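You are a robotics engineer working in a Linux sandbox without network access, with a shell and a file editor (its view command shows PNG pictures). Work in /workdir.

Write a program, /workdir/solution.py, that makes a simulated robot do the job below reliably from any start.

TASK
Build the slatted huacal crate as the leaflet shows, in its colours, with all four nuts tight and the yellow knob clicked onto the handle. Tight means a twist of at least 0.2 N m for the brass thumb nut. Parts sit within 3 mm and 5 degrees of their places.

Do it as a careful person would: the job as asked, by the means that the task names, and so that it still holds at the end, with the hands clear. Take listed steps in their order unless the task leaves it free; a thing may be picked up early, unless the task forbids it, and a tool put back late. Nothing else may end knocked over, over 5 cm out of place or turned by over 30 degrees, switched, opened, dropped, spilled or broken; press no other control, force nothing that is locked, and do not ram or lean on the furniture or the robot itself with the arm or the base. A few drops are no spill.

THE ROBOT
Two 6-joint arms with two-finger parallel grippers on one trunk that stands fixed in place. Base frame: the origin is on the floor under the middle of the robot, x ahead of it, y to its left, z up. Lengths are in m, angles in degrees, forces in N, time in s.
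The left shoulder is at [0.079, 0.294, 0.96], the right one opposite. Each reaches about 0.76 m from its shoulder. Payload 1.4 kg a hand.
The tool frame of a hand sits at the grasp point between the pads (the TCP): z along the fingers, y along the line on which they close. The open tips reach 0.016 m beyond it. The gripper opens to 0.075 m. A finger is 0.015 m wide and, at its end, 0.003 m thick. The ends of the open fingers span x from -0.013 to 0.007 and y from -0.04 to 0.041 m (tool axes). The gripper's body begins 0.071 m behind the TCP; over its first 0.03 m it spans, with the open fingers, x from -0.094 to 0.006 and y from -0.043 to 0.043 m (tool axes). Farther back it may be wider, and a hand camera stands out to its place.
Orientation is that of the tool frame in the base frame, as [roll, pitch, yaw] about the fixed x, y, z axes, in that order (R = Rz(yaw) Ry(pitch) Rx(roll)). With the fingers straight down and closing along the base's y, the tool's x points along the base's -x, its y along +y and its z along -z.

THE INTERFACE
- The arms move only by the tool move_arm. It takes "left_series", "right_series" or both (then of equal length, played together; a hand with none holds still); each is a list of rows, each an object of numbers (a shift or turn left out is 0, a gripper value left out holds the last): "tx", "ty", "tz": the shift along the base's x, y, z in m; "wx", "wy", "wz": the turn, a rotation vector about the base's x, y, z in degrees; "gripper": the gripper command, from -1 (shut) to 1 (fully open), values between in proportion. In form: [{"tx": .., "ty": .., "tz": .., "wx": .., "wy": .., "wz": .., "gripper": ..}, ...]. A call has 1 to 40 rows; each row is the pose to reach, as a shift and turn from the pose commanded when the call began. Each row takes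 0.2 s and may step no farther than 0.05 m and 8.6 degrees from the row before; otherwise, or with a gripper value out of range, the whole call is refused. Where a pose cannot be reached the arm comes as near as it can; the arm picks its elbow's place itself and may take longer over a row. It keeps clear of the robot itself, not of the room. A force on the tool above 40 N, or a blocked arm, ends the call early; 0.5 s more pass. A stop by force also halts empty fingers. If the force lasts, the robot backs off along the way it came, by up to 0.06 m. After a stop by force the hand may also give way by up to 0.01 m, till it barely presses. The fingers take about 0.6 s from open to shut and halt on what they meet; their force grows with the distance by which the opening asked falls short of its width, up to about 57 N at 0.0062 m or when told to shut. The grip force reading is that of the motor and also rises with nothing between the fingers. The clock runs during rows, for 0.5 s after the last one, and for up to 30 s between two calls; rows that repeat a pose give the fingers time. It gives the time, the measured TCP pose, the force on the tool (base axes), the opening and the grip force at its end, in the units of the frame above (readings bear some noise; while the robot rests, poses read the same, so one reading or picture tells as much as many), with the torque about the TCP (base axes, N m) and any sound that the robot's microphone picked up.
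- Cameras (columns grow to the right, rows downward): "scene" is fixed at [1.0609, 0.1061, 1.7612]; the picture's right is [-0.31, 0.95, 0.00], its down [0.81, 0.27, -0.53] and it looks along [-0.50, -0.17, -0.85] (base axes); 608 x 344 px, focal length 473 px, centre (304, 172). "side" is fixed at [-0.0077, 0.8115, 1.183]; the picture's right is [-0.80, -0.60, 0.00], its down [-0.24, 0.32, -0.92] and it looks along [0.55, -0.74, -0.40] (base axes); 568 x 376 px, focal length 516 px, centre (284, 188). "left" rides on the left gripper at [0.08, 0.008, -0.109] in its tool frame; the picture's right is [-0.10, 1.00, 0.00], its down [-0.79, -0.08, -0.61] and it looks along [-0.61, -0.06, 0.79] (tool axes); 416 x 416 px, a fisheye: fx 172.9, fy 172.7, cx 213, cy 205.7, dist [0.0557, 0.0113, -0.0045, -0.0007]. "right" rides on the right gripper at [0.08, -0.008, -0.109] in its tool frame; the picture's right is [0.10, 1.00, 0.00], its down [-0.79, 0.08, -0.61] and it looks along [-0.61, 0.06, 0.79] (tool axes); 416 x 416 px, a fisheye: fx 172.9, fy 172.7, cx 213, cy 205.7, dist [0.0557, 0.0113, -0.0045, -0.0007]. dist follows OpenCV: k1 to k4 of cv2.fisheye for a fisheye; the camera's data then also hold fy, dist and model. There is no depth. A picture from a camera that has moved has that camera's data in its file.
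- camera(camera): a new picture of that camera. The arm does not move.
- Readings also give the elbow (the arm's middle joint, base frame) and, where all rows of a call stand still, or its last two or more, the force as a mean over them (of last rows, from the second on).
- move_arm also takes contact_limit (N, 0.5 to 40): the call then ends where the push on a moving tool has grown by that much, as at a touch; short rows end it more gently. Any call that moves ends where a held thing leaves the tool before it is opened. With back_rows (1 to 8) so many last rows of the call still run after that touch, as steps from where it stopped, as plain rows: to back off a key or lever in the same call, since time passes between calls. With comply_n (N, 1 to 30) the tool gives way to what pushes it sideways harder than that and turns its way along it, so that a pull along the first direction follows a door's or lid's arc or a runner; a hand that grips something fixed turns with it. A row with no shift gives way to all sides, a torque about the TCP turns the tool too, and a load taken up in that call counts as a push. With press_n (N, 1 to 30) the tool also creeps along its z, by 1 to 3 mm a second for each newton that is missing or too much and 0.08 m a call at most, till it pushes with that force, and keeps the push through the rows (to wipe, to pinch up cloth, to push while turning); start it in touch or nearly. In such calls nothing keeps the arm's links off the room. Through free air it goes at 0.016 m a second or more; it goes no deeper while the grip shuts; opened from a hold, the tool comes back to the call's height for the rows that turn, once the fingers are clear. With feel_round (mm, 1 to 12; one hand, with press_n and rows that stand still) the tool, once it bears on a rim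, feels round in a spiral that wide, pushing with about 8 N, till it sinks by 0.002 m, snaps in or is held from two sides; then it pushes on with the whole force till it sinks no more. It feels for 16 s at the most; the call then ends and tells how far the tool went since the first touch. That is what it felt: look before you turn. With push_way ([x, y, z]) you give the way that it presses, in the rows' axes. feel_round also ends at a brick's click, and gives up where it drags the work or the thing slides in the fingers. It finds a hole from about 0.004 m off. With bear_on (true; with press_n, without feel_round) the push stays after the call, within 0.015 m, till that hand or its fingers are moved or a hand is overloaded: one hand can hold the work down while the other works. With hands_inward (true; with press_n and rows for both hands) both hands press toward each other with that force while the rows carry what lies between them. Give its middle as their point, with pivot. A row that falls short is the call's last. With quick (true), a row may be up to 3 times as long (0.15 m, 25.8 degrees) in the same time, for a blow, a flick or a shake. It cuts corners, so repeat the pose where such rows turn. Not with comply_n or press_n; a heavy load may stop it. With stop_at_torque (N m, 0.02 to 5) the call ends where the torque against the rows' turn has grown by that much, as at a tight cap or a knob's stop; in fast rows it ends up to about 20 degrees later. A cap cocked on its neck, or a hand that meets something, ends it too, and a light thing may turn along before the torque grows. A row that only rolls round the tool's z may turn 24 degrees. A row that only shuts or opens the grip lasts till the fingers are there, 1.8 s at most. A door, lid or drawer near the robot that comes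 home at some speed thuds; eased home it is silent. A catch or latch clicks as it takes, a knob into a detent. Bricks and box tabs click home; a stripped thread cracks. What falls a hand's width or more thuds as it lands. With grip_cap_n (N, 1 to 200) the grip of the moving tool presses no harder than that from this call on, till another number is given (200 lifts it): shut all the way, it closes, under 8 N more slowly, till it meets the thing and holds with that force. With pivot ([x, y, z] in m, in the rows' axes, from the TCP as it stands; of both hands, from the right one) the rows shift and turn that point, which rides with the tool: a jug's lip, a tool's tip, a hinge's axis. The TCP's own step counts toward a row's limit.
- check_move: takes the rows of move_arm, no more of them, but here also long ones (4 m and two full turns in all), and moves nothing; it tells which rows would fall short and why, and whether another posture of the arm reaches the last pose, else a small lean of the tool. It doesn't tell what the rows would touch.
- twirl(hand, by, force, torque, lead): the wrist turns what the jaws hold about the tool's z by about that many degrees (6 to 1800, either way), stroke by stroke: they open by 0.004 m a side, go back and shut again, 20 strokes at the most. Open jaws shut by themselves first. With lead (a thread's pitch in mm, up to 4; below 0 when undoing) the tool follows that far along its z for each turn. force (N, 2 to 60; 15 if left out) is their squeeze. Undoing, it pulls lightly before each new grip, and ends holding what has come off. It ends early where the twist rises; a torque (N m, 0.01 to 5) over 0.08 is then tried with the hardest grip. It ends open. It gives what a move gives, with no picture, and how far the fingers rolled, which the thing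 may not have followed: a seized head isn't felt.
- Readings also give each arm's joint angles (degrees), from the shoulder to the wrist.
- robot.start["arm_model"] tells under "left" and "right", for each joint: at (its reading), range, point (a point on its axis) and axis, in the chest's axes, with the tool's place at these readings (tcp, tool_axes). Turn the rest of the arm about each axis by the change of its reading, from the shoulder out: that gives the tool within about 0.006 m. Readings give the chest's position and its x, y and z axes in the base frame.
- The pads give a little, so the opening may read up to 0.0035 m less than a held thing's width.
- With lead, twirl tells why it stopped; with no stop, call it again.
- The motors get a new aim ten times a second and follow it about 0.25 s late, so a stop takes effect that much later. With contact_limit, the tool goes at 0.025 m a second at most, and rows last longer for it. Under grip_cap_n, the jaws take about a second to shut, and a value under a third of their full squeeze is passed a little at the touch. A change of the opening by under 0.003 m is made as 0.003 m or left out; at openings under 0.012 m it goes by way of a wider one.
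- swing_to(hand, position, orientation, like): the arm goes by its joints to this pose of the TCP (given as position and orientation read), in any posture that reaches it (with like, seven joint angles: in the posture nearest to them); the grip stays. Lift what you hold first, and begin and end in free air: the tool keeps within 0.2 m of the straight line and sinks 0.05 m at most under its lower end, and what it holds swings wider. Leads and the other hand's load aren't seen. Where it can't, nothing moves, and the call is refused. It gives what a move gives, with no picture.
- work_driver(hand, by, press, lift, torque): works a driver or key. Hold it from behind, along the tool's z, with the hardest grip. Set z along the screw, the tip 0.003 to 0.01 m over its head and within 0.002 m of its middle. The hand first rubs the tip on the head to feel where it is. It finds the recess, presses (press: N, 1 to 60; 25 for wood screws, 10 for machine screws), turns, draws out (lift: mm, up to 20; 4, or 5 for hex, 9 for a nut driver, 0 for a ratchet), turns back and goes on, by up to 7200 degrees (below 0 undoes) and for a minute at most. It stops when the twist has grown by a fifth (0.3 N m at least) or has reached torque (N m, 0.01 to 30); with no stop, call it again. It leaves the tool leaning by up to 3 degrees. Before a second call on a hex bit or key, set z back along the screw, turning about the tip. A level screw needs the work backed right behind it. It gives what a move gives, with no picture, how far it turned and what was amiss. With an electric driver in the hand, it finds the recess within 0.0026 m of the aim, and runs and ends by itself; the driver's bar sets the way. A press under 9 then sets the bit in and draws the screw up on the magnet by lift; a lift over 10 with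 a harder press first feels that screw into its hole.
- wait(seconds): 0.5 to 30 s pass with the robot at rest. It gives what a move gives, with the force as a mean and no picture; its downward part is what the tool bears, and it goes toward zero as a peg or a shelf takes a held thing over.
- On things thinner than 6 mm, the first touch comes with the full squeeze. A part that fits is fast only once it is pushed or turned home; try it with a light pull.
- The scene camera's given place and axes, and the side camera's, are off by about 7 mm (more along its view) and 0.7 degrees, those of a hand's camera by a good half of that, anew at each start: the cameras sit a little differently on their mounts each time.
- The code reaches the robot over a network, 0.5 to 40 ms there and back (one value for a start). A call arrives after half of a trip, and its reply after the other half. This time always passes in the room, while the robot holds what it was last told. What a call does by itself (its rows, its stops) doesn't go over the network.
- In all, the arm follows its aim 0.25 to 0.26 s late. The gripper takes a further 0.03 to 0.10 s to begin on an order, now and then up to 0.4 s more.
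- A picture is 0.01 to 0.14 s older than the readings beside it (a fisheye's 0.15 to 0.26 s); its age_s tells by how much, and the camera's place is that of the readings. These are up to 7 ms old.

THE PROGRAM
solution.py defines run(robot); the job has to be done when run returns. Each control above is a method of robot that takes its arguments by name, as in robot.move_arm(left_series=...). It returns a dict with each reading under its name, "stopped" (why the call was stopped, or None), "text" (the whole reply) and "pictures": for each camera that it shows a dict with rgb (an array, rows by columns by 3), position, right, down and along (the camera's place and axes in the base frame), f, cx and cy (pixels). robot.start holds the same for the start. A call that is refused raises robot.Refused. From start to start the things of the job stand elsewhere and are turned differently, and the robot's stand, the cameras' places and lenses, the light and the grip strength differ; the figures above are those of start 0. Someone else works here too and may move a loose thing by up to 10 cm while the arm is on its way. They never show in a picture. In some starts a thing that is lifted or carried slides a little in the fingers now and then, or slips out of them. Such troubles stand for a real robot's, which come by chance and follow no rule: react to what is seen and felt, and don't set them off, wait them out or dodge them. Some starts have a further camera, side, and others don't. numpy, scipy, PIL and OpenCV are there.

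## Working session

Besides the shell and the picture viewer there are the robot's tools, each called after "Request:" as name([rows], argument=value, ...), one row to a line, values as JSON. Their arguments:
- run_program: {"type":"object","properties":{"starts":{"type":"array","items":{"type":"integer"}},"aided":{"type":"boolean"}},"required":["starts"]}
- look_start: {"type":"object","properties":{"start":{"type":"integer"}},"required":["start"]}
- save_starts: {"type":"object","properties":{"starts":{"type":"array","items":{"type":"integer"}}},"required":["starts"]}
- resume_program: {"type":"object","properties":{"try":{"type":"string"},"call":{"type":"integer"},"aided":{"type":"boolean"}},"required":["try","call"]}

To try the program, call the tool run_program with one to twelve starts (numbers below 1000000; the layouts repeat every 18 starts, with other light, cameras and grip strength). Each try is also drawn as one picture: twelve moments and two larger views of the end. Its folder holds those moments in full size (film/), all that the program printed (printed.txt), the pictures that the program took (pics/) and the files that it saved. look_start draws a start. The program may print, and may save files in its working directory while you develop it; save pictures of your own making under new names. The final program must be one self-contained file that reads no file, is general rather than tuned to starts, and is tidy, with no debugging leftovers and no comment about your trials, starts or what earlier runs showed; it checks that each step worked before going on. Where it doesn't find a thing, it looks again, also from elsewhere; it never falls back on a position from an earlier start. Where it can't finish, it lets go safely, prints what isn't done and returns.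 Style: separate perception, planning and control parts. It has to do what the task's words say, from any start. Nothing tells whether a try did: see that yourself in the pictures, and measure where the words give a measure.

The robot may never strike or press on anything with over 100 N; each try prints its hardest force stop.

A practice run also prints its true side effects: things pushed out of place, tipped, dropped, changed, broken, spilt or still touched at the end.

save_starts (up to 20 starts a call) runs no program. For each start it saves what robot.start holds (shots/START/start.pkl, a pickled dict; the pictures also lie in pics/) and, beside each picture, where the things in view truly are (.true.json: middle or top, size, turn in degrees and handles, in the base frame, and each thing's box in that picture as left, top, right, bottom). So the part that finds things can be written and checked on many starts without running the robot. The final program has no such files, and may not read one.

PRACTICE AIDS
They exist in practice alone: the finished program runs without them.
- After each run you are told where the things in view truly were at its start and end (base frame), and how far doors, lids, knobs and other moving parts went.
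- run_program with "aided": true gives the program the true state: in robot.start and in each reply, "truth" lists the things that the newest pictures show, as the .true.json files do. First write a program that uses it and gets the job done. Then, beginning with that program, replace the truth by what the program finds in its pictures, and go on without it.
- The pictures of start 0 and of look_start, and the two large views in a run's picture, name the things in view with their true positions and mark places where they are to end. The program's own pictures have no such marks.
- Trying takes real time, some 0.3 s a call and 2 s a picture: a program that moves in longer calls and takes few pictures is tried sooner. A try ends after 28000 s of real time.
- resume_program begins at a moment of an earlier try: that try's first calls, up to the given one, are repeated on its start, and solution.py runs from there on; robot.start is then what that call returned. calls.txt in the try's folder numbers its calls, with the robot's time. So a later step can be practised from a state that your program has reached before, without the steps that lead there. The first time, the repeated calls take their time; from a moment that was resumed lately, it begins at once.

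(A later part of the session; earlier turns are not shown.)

```bash
cd /workdir; ls; ls src exp tmp | head -120; wc -l src/*.py; cat mk.sh
```

```text
__pycache__
exp
mk.sh
pics
runs
shots
solution.py
src
start0
tmp
tools_view.py
exp:
base.py
crude.py
e1.py
e2.py
e3.py
e4.py
e5.py
e6.py
e7.py
e8.py
run.py
simple.py

src:
a_geometry.py
b_kinematics.py
c_parts.py
d_vision.py
e_detect.py
f_world.py
g_plan.py
h_control.py
i_skills.py
j_job.py

tmp:
a.png
b.png
ba0.pkl
ba0.py
ba1.pkl
ba1.py
c.png
calls.py
dev.py
e1poses.pkl
err.py
f1.py
f2.py
fake.py
h1.py
k.py
k2.py
k3.py
lay.py
layouts.png
mock.py
mont.py
pics.py
rect.py
scene0.png
scene1.png
scenes.pkl
side0.png
side1.png
t1.py
t10.py
t2.py
t3.py
t4.py
t5.py
t6.py
t7.py
t8.py
t9.py
tab.py
thr.sh
z2.py
zoom.py
   96 src/a_geometry.py
   97 src/b_kinematics.py
  150 src/c_parts.py
  349 src/d_vision.py
  164 src/e_detect.py
  259 src/f_world.py
  371 src/g_plan.py
  110 src/h_control.py
  202 src/i_skills.py
  135 src/j_job.py
 1933 total
#!/bin/bash
# usage: mk.sh files... -> solution.py
cd /workdir; cat "$@" > solution.py; python3 -m py_compile solution.py
```

```bash
cd /workdir; cat src/a_geometry.py src/b_kinematics.py src/c_parts.py
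```

```text
import functools
import itertools
import math

import cv2
import numpy as np
from numpy.linalg import inv, norm
from scipy.linalg import block_diag
from scipy.optimize import least_squares
from scipy.spatial.transform import Rotation

# --------------------------------------------------------------------------------------
# Geometry
# --------------------------------------------------------------------------------------

UP = np.array([0.0, 0.0, 1.0])


def unit(v):
    v = np.asarray(v, float)
    return v / (norm(v, axis=-1, keepdims=True) + 1e-12)


def rot(vector):
    """Rotation matrix of a rotation vector (radians)."""
    return cv2.Rodrigues(np.asarray(vector, float).reshape(3, 1))[0]


def rotvec(matrix):
    R = matrix[:3, :3]
    axis = np.array([R[2, 1] - R[1, 2], R[0, 2] - R[2, 0], R[1, 0] - R[0, 1]]) / 2
    sine, cosine = math.sqrt(axis @ axis), (R.trace() - 1) / 2
    return axis * math.atan2(sine, cosine) / (sine + 1e-15) if cosine > -0.9 else Rotation.from_matrix(R).as_rotvec()


def rot_x(a):
    return rot([a, 0.0, 0.0])


def rot_y(a):
    return rot([0.0, a, 0.0])


def rot_z(a):
    return rot([0.0, 0.0, a])


def pose(position=(0.0, 0.0, 0.0), rotation=None):
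    T = np.eye(4)
    T[:3, 3] = position
    if rotation is not None:
        T[:3, :3] = rotation
    return T


def apply(T, points):
    return np.asarray(points, float) @ T[:3, :3].T + T[:3, 3]


def shifted(T, shift):
    return pose(T[:3, 3] + shift, T[:3, :3])


def difference(A, B):
    """Shift and rotation vector, in the parent's axes, that take pose A to pose B."""
    return np.r_[B[:3, 3] - A[:3, 3], rotvec(B[:3, :3] @ A[:3, :3].T)]


def displaced(T, step):
    return pose(T[:3, 3] + step[:3], rot(step[3:]) @ T[:3, :3])


def line(A, B, distance, angle):
    """Evenly spaced poses after A up to B, no step longer than the distance or the angle."""
    step = difference(A, B)
    n = max(1, math.ceil(max(norm(step[:3]) / distance, norm(step[3:]) / angle)))
    return np.array([displaced(A, step * k / n) for k in range(1, n + 1)])


def yaw_of(T):
    return math.atan2(T[1, 0], T[0, 0])


def wrap(angle, period=2 * math.pi):
    return (angle + period / 2) % period - period / 2


def hand_rotation(heading, lean=0.0, bank=0.0):
    """Fingers down, camera behind; they lean forward along the heading and bank to its left."""
    return rot_z(heading) @ rot_x(bank) @ rot_y(-lean) @ np.diag([-1.0, 1.0, -1.0])



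def hand_pose(position, heading, lean=0.0):
    """The same with a position, and the angles in degrees."""
    return pose(position, hand_rotation(math.radians(heading), math.radians(lean)))

# --------------------------------------------------------------------------------------
# Kinematics
# --------------------------------------------------------------------------------------

class Chain:
    """Closed-form kinematics of one arm. Angles: swing, shoulder, elbow, wrist, side, roll."""

    OFFSET, UPPER, FORE_X, FORE_Z, WRIST, TOOL_X, TOOL_Z = 0.02, 0.264, 0.245, 0.06, 0.074, 0.044, 0.1663
    LOW = np.radians([-140.0, -35.0, 28.0, -88.0, -88.0, -118.0])
    HIGH = np.radians([140.0, 118.0, 175.0, 88.0, 88.0, 118.0])

    def __init__(self, base, mirror):
        self.base = np.asarray(base, float)
        self.mirror = mirror

    def frames(self, q):
        """Points on the six axes, the axes, and the tool's pose."""
        R = rot_z(q[0])
        points, axes = [self.base], [UP]
        p = self.base + R[:, 0] * self.OFFSET
        for angle, link in ((q[1], (0, 0, self.UPPER)), (q[2] - math.pi / 2, (self.FORE_X, 0, self.FORE_Z)),
                            (q[3] - math.pi / 2, (0, 0, -self.WRIST))):
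            points.append(p)
            axes.append(R[:, 1])
            R = R @ rot_y(angle)
            p = p + R @ link
        points += [p, p]
        axes.append(-R[:, 0])
        R = R @ rot_x(-q[4])
        axes.append(-R[:, 2])
        R = R @ rot_z(-q[5]) @ np.diag([-1.0, 1.0, -1.0])
        return np.array(points), np.array(axes), pose(p + R @ (self.TOOL_X, 0, self.TOOL_Z), R)

    def forward(self, q):
        return self.frames(q)[2]

    def inverse(self, T):
        """Joint angles for poses (..., 4, 4), elbow up; NaN where the arm is too short."""
        x, z = T[..., :3, 0], T[..., :3, 2]
        w = T[..., :3, 3] - self.TOOL_X * x - self.TOOL_Z * z - self.base
        swing = np.arctan2(w[..., 1], w[..., 0])
        c, s = np.cos(swing), np.sin(swing)
        z_out, z_side, z_up = z[..., 0] * c + z[..., 1] * s, z[..., 1] * c - z[..., 0] * s, z[..., 2]
        pitch = np.arctan2(-z_out, -z_up)
        side = -np.arcsin(np.clip(z_side, -1, 1))
        hinge = np.stack([np.cos(pitch) * c, np.cos(pitch) * s, -np.sin(pitch)], -1)
        roll = np.arctan2((hinge * T[..., :3, 1]).sum(-1), -(hinge * x).sum(-1))
        out = np.hypot(w[..., 0], w[..., 1]) - self.OFFSET + self.WRIST * np.sin(pitch)
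        up = w[..., 2] + self.WRIST * np.cos(pitch)
        fore = math.hypot(self.FORE_X, self.FORE_Z)
        with np.errstate(invalid='ignore'):
            bend = np.arccos((out ** 2 + up ** 2 - self.UPPER ** 2 - fore ** 2) / (2 * self.UPPER * fore))
        shoulder = np.arctan2(out, up) - np.arctan2(fore * np.sin(bend), self.UPPER + fore * np.cos(bend))
        elbow = bend + math.atan2(self.FORE_Z, self.FORE_X)
        return np.stack([swing, shoulder, elbow, wrap(pitch + math.pi - shoulder - elbow), side, roll], -1)

    def margin(self, q):
        """Least distance (radians) of a joint from its end; negative where out of reach."""
        return np.nan_to_num(np.minimum(q - self.LOW, self.HIGH - q).min(-1), nan=-1.0)


class ArmModel:
    """Where the tool truly is for given joint readings: the chain and its calibration."""

    def __init__(self, side):
        self.sign = 1 if side == 'left' else -1
        self.chain = Chain((0.06, 0.3 * self.sign, 0.96), -self.sign)
        self.set_errors(np.zeros(12))

    def set_errors(self, errors):
        """A shift and a turn of the arm's base, then the joints' offsets."""
        self.errors = errors
        self.base = displaced(pose(self.chain.base), errors[:6]) @ pose(-self.chain.base)
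        self.drift = np.eye(4)

    def tool(self, q):
        return self.drift @ self.base @ self.chain.forward(q + self.errors[6:])

    def joints(self, T):
        return self.chain.inverse(inv(self.drift @ self.base) @ T) - self.errors[6:]

    def margin(self, T):
        return self.chain.margin(self.joints(T))

    def swing(self, A, B, pace):
        """Poses after A up to B with all joints turning evenly."""
        a, b = self.joints(A), self.joints(B)
        step = difference(A, B)
        n = max(1, math.ceil(max(norm(step[:3]), 0.27 * norm(step[3:]), 0.2 * np.abs(b - a).max()) / pace))
        return np.array([self.tool(a + (b - a) * k / n) for k in range(1, n + 1)])

    def bearing(self, point):
        return math.atan2(point[1] - self.chain.base[1], point[0] - self.chain.base[0])

    def distance(self, point):
        return math.hypot(point[1] - self.chain.base[1], point[0] - self.chain.base[0])

# --------------------------------------------------------------------------------------
# The parts of the kit
# --------------------------------------------------------------------------------------

COLOUR = {'table': (105, 138, 130), 'wood': (213, 188, 129), 'red': (198, 73, 71), 'white': (246, 254, 242),
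          'green': (88, 170, 92), 'blue': (55, 92, 154), 'steel': (120, 125, 115), 'thread': (190, 195, 195),
          'brass': (140, 118, 38), 'yellow': (210, 190, 45), 'rod': (144, 103, 69)}

TABLE_Z = 0.74
SLAT_W, SLAT_H = 0.022, 0.014
POST_X, POST_Y, POST_R, POST_TOP, THREAD = 0.095, 0.062, 0.004, 0.126, 0.013
HOLE_R, SLAT_END = 0.0047, 0.013
DECK_TOP, DECK_H, DECK_RIM, PLANK_GAP = 0.015, 0.008, 0.011, 0.002
LUG_W, LUG_T, LUG_TOP, EYE_Z, EYE_R = 0.034, 0.014, 0.066, 0.05, 0.0068
NUT_R, NUT_H, NUT_HEAD, NUT_COLLAR_R, NUT_BORE = 0.013, 0.013, 0.008, 0.007, 0.004
KNOB_R, KNOB_H, KNOB_CAP_R, KNOB_CAP_H = 0.0118, 0.0145, 0.009, 0.003
ROD_R, ROD_L, HEAD_R, HEAD_L, ROD_Z = 0.006, 0.232, 0.012, 0.016, 0.0173
REST_L, REST_W, REST_H, REST_BLOCK, REST_TOP = 0.156, 0.04, 0.004, 0.016, 0.018

KIT = {'floor': 1, 'short': 6, 'red': 2, 'white': 2, 'green': 2, 'blue': 2, 'nut': 4, 'rod': 1, 'knob': 1, 'rest': 1}
LAYERS = ('short', 'red', 'short', 'white', 'short', 'green', 'blue')
ROUND = ('nut', 'knob')
EDGE, HOLE, GROOVE = 0, 1, 2


class Shape:
    """Solids that hide things, and the points on their edges that a camera can follow."""

    def __init__(self):
        self.boxes, self.cylinders, self.holes, self._edges = [], [], [], []

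    def line(self, a, b, faces, kind=EDGE, spacing=0.005):
        a, b = np.asarray(a, float), np.asarray(b, float)
        n = max(1, round(float(norm(b - a)) / spacing))
        for t in (np.arange(n) + 0.5) / n:
            self._edges.append([*(a + t * (b - a)), *unit(b - a), *faces[0], *faces[1], kind])

    def circle(self, centre, axis, radius, kind, count):
        axis = np.asarray(axis, float)
        u = np.roll(np.abs(axis), 1)
        v = np.cross(axis, u)
        for a in (np.arange(count) + 0.5) * 2 * math.pi / count:
            out = u * math.cos(a) + v * math.sin(a)
            self._edges.append([*(centre + radius * out), *np.cross(out, axis), *axis,
                                *(axis if kind == HOLE else out), kind])

    def box(self, centre, size, colour, edges=True):
        centre, half, e = np.asarray(centre, float), np.asarray(size) / 2, np.eye(3)
        self.boxes.append((centre, half, COLOUR[colour]))
        for i, j, k in ((0, 1, 2), (1, 2, 0), (2, 0, 1)) if edges else ():
            for sj, sk in ((1, 1), (1, -1), (-1, 1), (-1, -1)):
                middle = centre + sj * half[j] * e[j] + sk * half[k] * e[k]
                self.line(middle - half[i] * e[i], middle + half[i] * e[i], (sj * e[j], sk * e[k]))

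    def cylinder(self, centre, axis, radius, length, colour, rims=(1, -1), spacing=0.005):
        centre, axis = np.asarray(centre, float), np.asarray(axis, float)
        self.cylinders.append((centre, axis, radius, length / 2, COLOUR[colour], max(2, round(length / spacing))))
        for end in rims:
            self.circle(centre + end * axis * length / 2, end * axis, radius, EDGE, 12 if radius < 0.007 else 24)

    def hole(self, centre, axis, radius):
        self.holes.append((np.asarray(centre, float), np.asarray(axis, float), radius))
        self.circle(np.asarray(centre, float), axis, radius, HOLE, 16)

    def done(self):
        self.edges = np.array(self._edges)
        self.radius = norm(self.edges[:, :3], axis=1).max()
        return self

    def joined(self, other, T):
        """This shape and another one that is set square to it."""
        s, R = Shape(), np.rint(T[:3, :3])
        s.boxes = self.boxes + [(apply(T, c), np.abs(R) @ half, paint) for c, half, paint in other.boxes]
        s.cylinders = self.cylinders + [(apply(T, c), R @ axis, *more) for c, axis, *more in other.cylinders]
        s.holes = self.holes + [(apply(T, c), R @ axis, radius) for c, axis, radius in other.holes]
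        s._edges = self._edges + [[*apply(T, e[:3]), *(e[3:12].reshape(3, 3) @ R.T).ravel(), e[12]] for e in other.edges]
        return s.done()


def slat_shape(half_span, colour, lug=False):
    s = Shape()
    s.box((0, 0, SLAT_H / 2), (2 * (half_span + SLAT_END), SLAT_W, SLAT_H), colour)
    for end in (1, -1):
        s.hole((end * half_span, 0, SLAT_H), UP, HOLE_R)
    if lug:
        s.box((0, 0, (SLAT_H + LUG_TOP) / 2), (LUG_W, LUG_T, LUG_TOP - SLAT_H), colour)
        for face in (1, -1):
            s.hole((0, face * LUG_T / 2, EYE_Z), (0, face, 0), EYE_R)
    return s.done()


def floor_shape():
    s = Shape()
    length, width = 2 * (POST_X + DECK_RIM), 2 * (POST_Y + DECK_RIM)
    s.box((0, 0, DECK_TOP - DECK_H / 2), (length, width, DECK_H), 'wood')
    for k in (-1.5, -0.5, 0.5, 1.5):
        y = k * (width + PLANK_GAP) / 5
        s.line((-length / 2, y, DECK_TOP), (length / 2, y, DECK_TOP), (UP, UP), GROOVE, 0.008)
    shaft = POST_TOP - THREAD - DECK_TOP
    for x in (POST_X, -POST_X):
        for y in (POST_Y, -POST_Y):
            s.cylinder((x, y, DECK_TOP + shaft / 2), UP, POST_R, shaft, 'steel', ())
            s.cylinder((x, y, POST_TOP - THREAD / 2), UP, POST_R, THREAD, 'thread', (), 0.003)
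    return s.done()


def nut_shape():
    s = Shape()
    s.cylinder((0, 0, NUT_H - NUT_HEAD / 2), UP, NUT_R, NUT_HEAD, 'brass')
    s.cylinder((0, 0, (NUT_H - NUT_HEAD) / 2), UP, NUT_COLLAR_R, NUT_H - NUT_HEAD, 'brass', ())
    s.hole((0, 0, NUT_H), UP, NUT_BORE)
    return s.done()


def knob_shape():
    s = Shape()
    s.cylinder((0, 0, KNOB_H / 2), UP, KNOB_R, KNOB_H, 'yellow')
    s.cylinder((0, 0, KNOB_H + KNOB_CAP_H / 2), UP, KNOB_CAP_R, KNOB_CAP_H, 'yellow', ())
    return s.done()


def rod_shape():
    """Along x, the tip ahead."""
    s = Shape()
    s.cylinder((HEAD_L / 2, 0, ROD_Z), (1, 0, 0), ROD_R, ROD_L - HEAD_L, 'rod', (1,))
    s.cylinder(((HEAD_L - ROD_L) / 2, 0, ROD_Z), (1, 0, 0), HEAD_R, HEAD_L, 'rod', spacing=0.003)
    return s.done()


def rest_shape():
    s = Shape()
    s.box((0, 0, REST_H / 2), (REST_L, REST_W, REST_H), 'wood')
    cheek = REST_W / 2 - ROD_R - 0.001
    for x in (1, -1):
        for y in (1, -1):
            s.box((x * (REST_L - REST_BLOCK) / 2, y * (REST_W - cheek) / 2, (REST_H + REST_TOP) / 2),
                  (REST_BLOCK, cheek, REST_TOP - REST_H), 'wood')
    return s.done()


def kit_shapes():
    shapes = {colour: slat_shape(POST_X, colour) for colour in ('red', 'white', 'green')}
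    shapes.update(short=slat_shape(POST_Y, 'wood'), blue=slat_shape(POST_Y, 'blue', True), floor=floor_shape(),
                  nut=nut_shape(), knob=knob_shape(), rod=rod_shape(), rest=rest_shape())
    return shapes


SHAPES = kit_shapes()
```

```bash
cd /workdir; cat src/d_vision.py
```

```text
# --------------------------------------------------------------------------------------
# Perception: cameras and fitting shapes to pictures
# --------------------------------------------------------------------------------------

LUMA = np.array([0.299, 0.587, 0.114], np.float32)


class View:
    """One picture, its lens, and the camera's pose as given and as found."""

    def __init__(self, picture):
        self.rgb = np.asarray(picture['rgb'], np.float32)
        self.focal = np.array([picture['f'], picture.get('fy', picture['f'])])
        self.centre = np.array([picture['cx'], picture['cy']]) - 0.5
        self.dist = np.asarray(picture['dist']) if picture.get('model') == 'fisheye' else None
        u, _, vt = np.linalg.svd(np.column_stack([picture['right'], picture['down'], picture['along']]))
        self.given = pose(picture['position'], u @ vt)
        self.pose = self.given.copy()
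        h, w = self.rgb.shape[:2]
        self.usable = np.zeros((h, w), np.uint8)
        self.usable[3:-3, 3:-3] = 1
        if self.dist is not None:
            v, u = np.mgrid[:h, :w]
            self.usable[np.hypot(u - self.centre[0], v - self.centre[1]) > 0.485 * w] = 0
        self._balance()

    def _balance(self):
        """Take out brightness and colour cast: the table top gets its nominal colour."""
        x, y = np.mgrid[0.25:0.8:0.01, -0.65:0.65:0.01].reshape(2, -1)
        uv = self.pixels(np.column_stack([x, y, np.full(len(x), TABLE_Z)]))
        colours = self.sample(uv)[self.sees(uv)]
        r, g, b = colours.T
        colours = colours[(g > 1.1 * r) & (b > 0.78 * g) & (b < 1.08 * g) & (g > 45)]
        gain = COLOUR['table'] / np.median(colours, 0) if len(colours) > 30 else np.ones(3)
        self.ceiling = float(252 * gain.min())
        self.rgb = np.minimum(self.rgb * gain.astype(np.float32), self.ceiling)

    def _bend(self, theta):
        return theta * np.polyval(np.r_[self.dist[::-1], 1.0], theta * theta)

    def project(self, p):
        """Pixels of points given in the camera's frame."""
        if self.dist is None:
            return self.centre + self.focal * p[..., :2] / np.maximum(p[..., 2:], 1e-3)
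        r = np.hypot(p[..., :1], p[..., 1:2]) + 1e-12
        return self.centre + self.focal * p[..., :2] * (self._bend(np.minimum(np.arctan2(r, p[..., 2:]), 1.5)) / r)

    def pixels(self, points):
        return self.project(apply(inv(self.pose), points))

    def slopes(self, p):
        """Pixels, and how they move with the points (camera's frame)."""
        uv = self.project(p)
        return uv, np.stack([(self.project(p + 1e-5 * e) - uv) / 1e-5 for e in np.eye(3)], -1)

    def rays(self, uv):
        """Directions in the base frame."""
        xy = (np.asarray(uv, float) - self.centre) / self.focal
        if self.dist is None:
            d = unit(np.concatenate([xy, np.ones_like(xy[..., :1])], -1))
        else:
            r = norm(xy, axis=-1, keepdims=True) + 1e-12
            grid = np.linspace(0, 1.5, 600)
            theta = np.interp(r, self._bend(grid), grid)
            d = np.concatenate([xy / r * np.sin(theta), np.cos(theta)], -1)
        return d @ self.pose[:3, :3].T

    def on_plane(self, uv, z):
        d = self.rays(uv)
        return self.pose[:3, 3] + d * ((z - self.pose[2, 3]) / np.minimum(d[..., 2:], -1e-3))

    def sees(self, uv):
        h, w = self.usable.shape
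        ij = np.rint(uv).astype(int)
        return self.usable[np.clip(ij[..., 1], 0, h - 1), np.clip(ij[..., 0], 0, w - 1)] > 0

    def sample(self, uv, image=None):
        image = self.rgb if image is None else image
        if not uv.size:
            return np.zeros(uv.shape[:-1] + image.shape[2:], np.float32)
        grid = np.asarray(uv, np.float32).reshape(uv.shape[0], -1, 2)
        values = cv2.remap(image, grid, None, cv2.INTER_LINEAR, borderMode=cv2.BORDER_REPLICATE)
        return values.reshape(uv.shape[:-1] + image.shape[2:])


class Body:
    """A part and where it is believed to be. Its freedoms are given in its own axes."""

    def __init__(self, kind, T, shape=None):
        self.kind, self.shape, self.pose = kind, shape or SHAPES[kind], T
        self.doubt = np.zeros(6)

    def may_slide(self, distance, angle):
        self.doubt = np.array([distance, distance, 0.0, 0.0, 0.0, 0.0 if self.kind in ROUND else angle])
        return self

    @property
    def position(self):
        return self.pose[:3, 3]


def cast(origin, rays, bodies):
    """What each ray meets first: distance, a number for the face, the colour expected, the body."""
    n = len(rays)
    depth = (TABLE_Z - origin[2]) / np.minimum(rays[:, 2], -1e-3)
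    face, owner = np.zeros(n, int), np.full(n, -1)
    colour = np.tile(np.array(COLOUR['table'], float), (n, 1))
    number = 0
    for index, body in enumerate(bodies):
        R, towards = body.pose[:3, :3], body.position - origin
        near = np.flatnonzero(towards @ towards - np.maximum(rays @ towards, 0) ** 2 < (body.shape.radius + 0.003) ** 2)
        if not len(near):
            continue
        o, d = -towards @ R, rays[near] @ R
        d[d == 0] = 1e-9

        def enter(hit, t, normal, side, paint):
            hit = hit & (t > 0) & (t < depth[near])
            i = near[hit]
            depth[i], face[i], owner[i] = t[hit], number + side[hit], index
            colour[i] = np.outer(0.55 + 0.45 * np.maximum(normal[hit] @ R[2], 0), paint)

        for centre, half, paint in body.shape.boxes:
            middle, spread = (centre - o) / d, half / np.abs(d)
            side = (middle - spread).argmax(1)
            t = (middle - spread).max(1)
            number += 4
            enter(t < (middle + spread).min(1), t, -np.eye(3)[side] * np.sign(d), side, paint)
        for centre, axis, radius, half, paint, _ in body.shape.cylinders:
            oa, da = (o - centre) @ axis, d @ axis
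            op, dp = o - centre - oa * axis, d - np.outer(da, axis)
            a, b = 1 - da * da + 1e-12, dp @ op
            square = b * b - a * (op @ op - radius ** 2)
            root = np.sqrt(np.maximum(square, 0))
            wall, cap = (-b - root) / a, -oa / da - half / np.abs(da)
            t, side = np.maximum(wall, cap), (cap > wall).astype(int)
            normal = np.where(side[:, None], -np.outer(np.sign(da), axis), (op + t[:, None] * dp) / radius)
            number += 4
            enter((square > 0) & (t < np.minimum((root - b) / a, -oa / da + half / np.abs(da))), t, normal, side, paint)
        for centre, axis, radius in body.shape.holes:
            offset = o + depth[near, None] * d - centre
            i = near[(owner[near] == index) & (np.abs(offset @ axis) < 1e-4) & ((offset ** 2).sum(1) < radius ** 2)]
            number += 1
            face[i] = -number
            colour[i] *= 0.25
    return depth, face, colour, owner


def edge_points(body, eye):
    """Points (body's frame), tangents and kinds of the edges that face a camera at eye."""
    eye = apply(inv(body.pose), eye)
    e = body.shape.edges
    sight = unit(eye - e[:, :3])
    facing = np.maximum((sight * e[:, 6:9]).sum(1), (sight * e[:, 9:12]).sum(1))
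    e = e[facing > np.where(e[:, 12] == EDGE, 0.05, 0.25)]
    points, tangents, kinds = [e[:, :3]], [e[:, 3:6]], [e[:, 12]]
    for centre, axis, radius, half, _, count in body.shape.cylinders:
        out = eye - centre - ((eye - centre) @ axis) * axis
        c = radius / norm(out)
        if c < 0.8:
            along = centre + np.outer((2 * np.arange(count) + 1 - count) * half / count, axis)
            for side in (1, -1):
                points.append(along + radius * (c * unit(out) + side * math.sqrt(1 - c * c) * np.cross(axis, unit(out))))
                tangents.append(np.tile(axis, (count, 1)))
                kinds.append(np.full(count, EDGE))
    return np.vstack(points), np.vstack(tangents), np.concatenate(kinds).astype(int)


class Edges:
    """The edge points of some bodies that one view should show, and where it does show them."""

    def __init__(self, view, bodies, others=()):
        self.view, self.bodies = view, bodies
        eye = view.pose[:3, 3]
        parts = [edge_points(b, eye) for b in bodies]
        self.owner = np.concatenate([np.full(len(p[0]), i) for i, p in enumerate(parts)])
        self.local, self.tangent, self.kind = (np.concatenate([p[k] for p in parts]) for k in range(3))
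        self._keep(view.sees(view.pixels(self.points())))
        uv, normal = self._in_picture()
        probes = uv[:, None] + np.array([0, -0.7, 0.7, -2.8, 2.8])[:, None] * normal[:, None]
        depth, face, colour, owner = cast(eye, view.rays(probes).reshape(-1, 3), list(bodies) + list(others))
        depth, face, colour, owner = depth.reshape(-1, 5), face.reshape(-1, 5), colour.reshape(-1, 5, 3), owner.reshape(-1, 5)
        self.outer = owner[:, 1] != owner[:, 2]
        self.before, self.after = np.minimum(colour[:, 1], view.ceiling), np.minimum(colour[:, 2], view.ceiling)
        crowded = (face[:, 1] != face[:, 3]) | (face[:, 2] != face[:, 4])
        self.weight = np.where(self.kind == HOLE, 1.5, np.where(crowded, 0.35, 1.0))
        distance = norm(self.points() - eye, axis=1)
        contrast = norm(self.after - self.before, axis=1)
        self._keep((depth[:, 0] > distance - 0.0015) & (depth[:, 1:3].min(1) > distance - 0.008)
                   & ((contrast > 25) | (self.kind == GROOVE)) & view.sees(probes[:, 3]) & view.sees(probes[:, 4]))

    def _keep(self, chosen):
        for name in ('owner', 'local', 'tangent', 'kind', 'before', 'after', 'weight', 'outer'):
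            if hasattr(self, name):
                setattr(self, name, getattr(self, name)[chosen])

    def _turned(self, vectors):
        return np.einsum('nij,nj->ni', np.array([b.pose[:3, :3] for b in self.bodies])[self.owner], vectors)

    def points(self):
        return self._turned(self.local) + np.array([b.position for b in self.bodies])[self.owner]

    def _in_picture(self):
        points = self.points()
        uv = self.view.pixels(points)
        along = unit(self.view.pixels(points + 1e-4 * self._turned(self.tangent)) - uv)
        return uv, along[:, ::-1] * (-1, 1)

    def search(self, reach):
        """Look up to reach pixels to each side of every point for the expected change of colour."""
        uv, self.normal = self._in_picture()
        self.target, self.found = uv, np.zeros(len(uv), bool)
        if not len(uv):
            return
        offsets = np.arange(-math.ceil(reach) - 2.5, math.ceil(reach) + 2.6, 0.5)
        line = uv[:, None] + offsets[:, None] * self.normal[:, None]
        aside = 0.7 * (self.normal[:, ::-1] * (1, -1))[:, None]
        profile = sum(self.view.sample(line + k * aside) for k in (-1, 0, 1)) / 3
        change = self.after - self.before
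        size = norm(change, axis=1, keepdims=True) + 1e-6
        step = profile[:, 5:-3] - profile[:, 3:-5] + 0.5 * (profile[:, 6:-2] - profile[:, 2:-6])
        response = (step * (change / size)[:, None]).sum(2) / (1.2 * size)
        luma = profile @ LUMA
        valley = (np.minimum(luma[:, :-8] + luma[:, 1:-7], luma[:, 8:] + luma[:, 7:-1]) / 2
                  - (luma[:, 3:-5] + 2 * luma[:, 4:-4] + luma[:, 5:-3]) / 4)
        groove = self.kind == GROOVE
        response[groove] = valley[groove] / 60
        offsets = offsets[5:-5]
        middle = response[:, 1:-1]
        peak = (middle >= response[:, :-2]) & (middle > response[:, 2:]) & self.view.sees(line[:, 5:-5])
        score = np.where(peak & (middle > 0.2), np.minimum(middle, 1.0) * np.exp(-0.7 * (offsets / reach) ** 2), 0)
        best, rows = score.argmax(1), np.arange(len(uv))
        a, b, c = (response[rows, best + k] for k in range(3))
        shift = offsets[best] + 0.25 * (a - c) / np.minimum(a - 2 * b + c, -1e-6)
        self.found = score[rows, best] > 0
        self.target = uv + np.where(self.found, shift, 0)[:, None] * self.normal

    def equations(self):
        """Misfits in pixels, and their slopes by the camera's and the owner's own six freedoms."""
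        view, T = self.view, self.view.pose
        p = apply(inv(T), self.points())
        uv, slopes = view.slopes(p)
        g = np.einsum('ni,nij->nj', self.normal, slopes)
        turns = np.array([b.pose[:3, :3] for b in self.bodies])[self.owner]
        h = np.einsum('nj,nji->ni', g @ T[:3, :3].T, turns)
        misfit = ((uv - self.target) * self.normal).sum(1)
        return misfit, np.hstack([-g, np.cross(g, p), h, np.cross(self.local, h)])

    def agreement(self, tolerance=1.0):
        """For each body: how many of its points fit, and how many should be seen."""
        good = self.found & (np.abs(self.equations()[0]) < tolerance)
        return (np.bincount(self.owner, good, len(self.bodies)), np.bincount(self.owner, None, len(self.bodies)))


class Outline(Edges):
    """Only the outline: brass in the shade of the hand shows nothing within it."""

    def __init__(self, view, bodies, others=()):
        super().__init__(view, bodies, others)
        self._keep(self.outer)


def own_step(A, B):
    """The step in A's own axes that takes it to B."""
    return difference(np.eye(4), inv(A) @ B)


def fit_views(views, shown, camera_spread, reaches, others=(), edge_type=Edges):
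    """Move the cameras (within their covariance) and the bodies (within their doubts) till the edges meet the pictures."""
    bodies = list(dict.fromkeys(body for group in shown for body in group))
    movers = list(views) + bodies
    priors = [m.pose.copy() for m in movers]
    spread = block_diag(camera_spread, *(np.diag(b.doubt ** 2) for b in bodies))
    free = np.flatnonzero(np.diag(spread) > 0)
    stiffness = np.linalg.inv(spread[np.ix_(free, free)])
    for round_, reach in enumerate(reaches):
        if round_ in (0, len(reaches) - 2):
            edges = [edge_type(view, group, others) for view, group in zip(views, shown)]
        for e in edges:
            e.search(reach)
        for scale in (0.6 * reach, 0.35 * reach, 0.3 * reach):
            information, pull = np.zeros_like(spread), np.zeros(len(spread))
            for k, e in enumerate(edges):
                misfit, slopes = e.equations()
                weight = e.found * e.weight / (1 + (misfit / scale) ** 2) ** 2 / 0.7 ** 2
                for i, body in enumerate(e.bodies):
                    own = e.owner == i
                    at = (6 * np.array([[k], [movers.index(body)]]) + np.arange(6)).ravel()
                    information[np.ix_(at, at)] += slopes[own].T @ (slopes[own] * weight[own, None])
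                    pull[at] += slopes[own].T @ (weight * misfit)[own]
            strayed = np.concatenate([own_step(p, m.pose) for p, m in zip(priors, movers)])[free]
            step = np.zeros(len(spread))
            step[free] = -np.linalg.solve(information[np.ix_(free, free)] + stiffness, pull[free] + stiffness @ strayed)
            for mover, s in zip(movers, step.reshape(-1, 6)):
                mover.pose = mover.pose @ pose(s[:3], rot(s[3:]))
    return edges


def fit(view, bodies, camera_doubt=(0, 0), reaches=(5, 3, 2, 1.5), others=(), edge_type=Edges):
    """The same for one view, whose camera is in doubt by a distance and an angle."""
    return fit_views([view], [bodies], np.diag(np.repeat(camera_doubt, 3) ** 2.0), reaches, others, edge_type)[0]


# --------------------------------------------------------------------------------------
# Perception: the hand in its own camera
# --------------------------------------------------------------------------------------

# A finger's outline (mm, from its pad): down its back, round the tip, up its inner edge.
FINGER_OUTLINE = np.array([(7.9, 19.0, -44.9), (8.0, 11.0, -26.3), (7.8, 6.3, -14.4), (7.6, 2.8, 6.2), (7.7, 1.7, 11.2),
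                           (6.3, 0.8, 14.0), (4.3, 0.3, 15.1), (-5.0, 0.1, 14.8), (-18.0, -0.1, -1.3),
                           (-55.9, 2.4, -44.2)]) / 1000
FINGER_ROOT = np.array([(-90, 2, -62), (8, 3, -66), (9, 23.5, -66), (9, 23.5, -56)]) / 1000


def fingers(points, opening):
    """The points of one finger, on both fingers."""
    return [(points + (0, opening / 2, 0)) * (1, side, 1) for side in (1, -1)]


class FingerEdges(Edges):
    """The dark fingers against whatever lies behind them."""

    def __init__(self, view, bodies, others=()):
        self.view, self.bodies = view, bodies
        edges = bodies[0].shape.edges
        self.local, self.tangent, self.kind = edges[:, :3], edges[:, 3:6], edges[:, 12].astype(int)
        self.owner, self.weight = np.zeros(len(edges), int), np.ones(len(edges))
        self.before, self.after = np.full((len(edges), 3), 45.0), np.full((len(edges), 3), 95.0)


def camera_mount(view, tool, opening):
    """The camera's true pose on the hand, from where its picture shows the open fingers."""
    shape = Shape()
    for outline, order in zip(fingers(FINGER_OUTLINE, opening), (1, -1)):
        for a, b in zip(outline[::order], outline[::order][1:]):
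            shape.line(a, b, (UP, UP), spacing=0.0015)
    hand = Body('fingers', tool, shape.done())
    fit(view, [hand], (0.003, 0.005), (9, 7, 5, 3, 2, 1.5), edge_type=FingerEdges)
    return inv(tool) @ view.pose


def hide_gripper(view, tool, opening):
    """Mark the part of a hand camera's picture that the gripper covers."""
    mask = np.zeros_like(view.usable)
    palm = [(0.008, y, -0.054) for y in np.linspace(-0.045, 0.045, 7)] + [(0.03, 0.07, -0.16), (0.03, -0.07, -0.16)]
    for outline in fingers(np.vstack([FINGER_OUTLINE, FINGER_ROOT]), opening) + [np.array(palm)]:
        cv2.fillPoly(mask, [np.rint(view.pixels(apply(tool, outline))).astype(np.int32)], 1)
    view.usable[cv2.dilate(mask, np.ones((5, 5))) > 0] = 0
```

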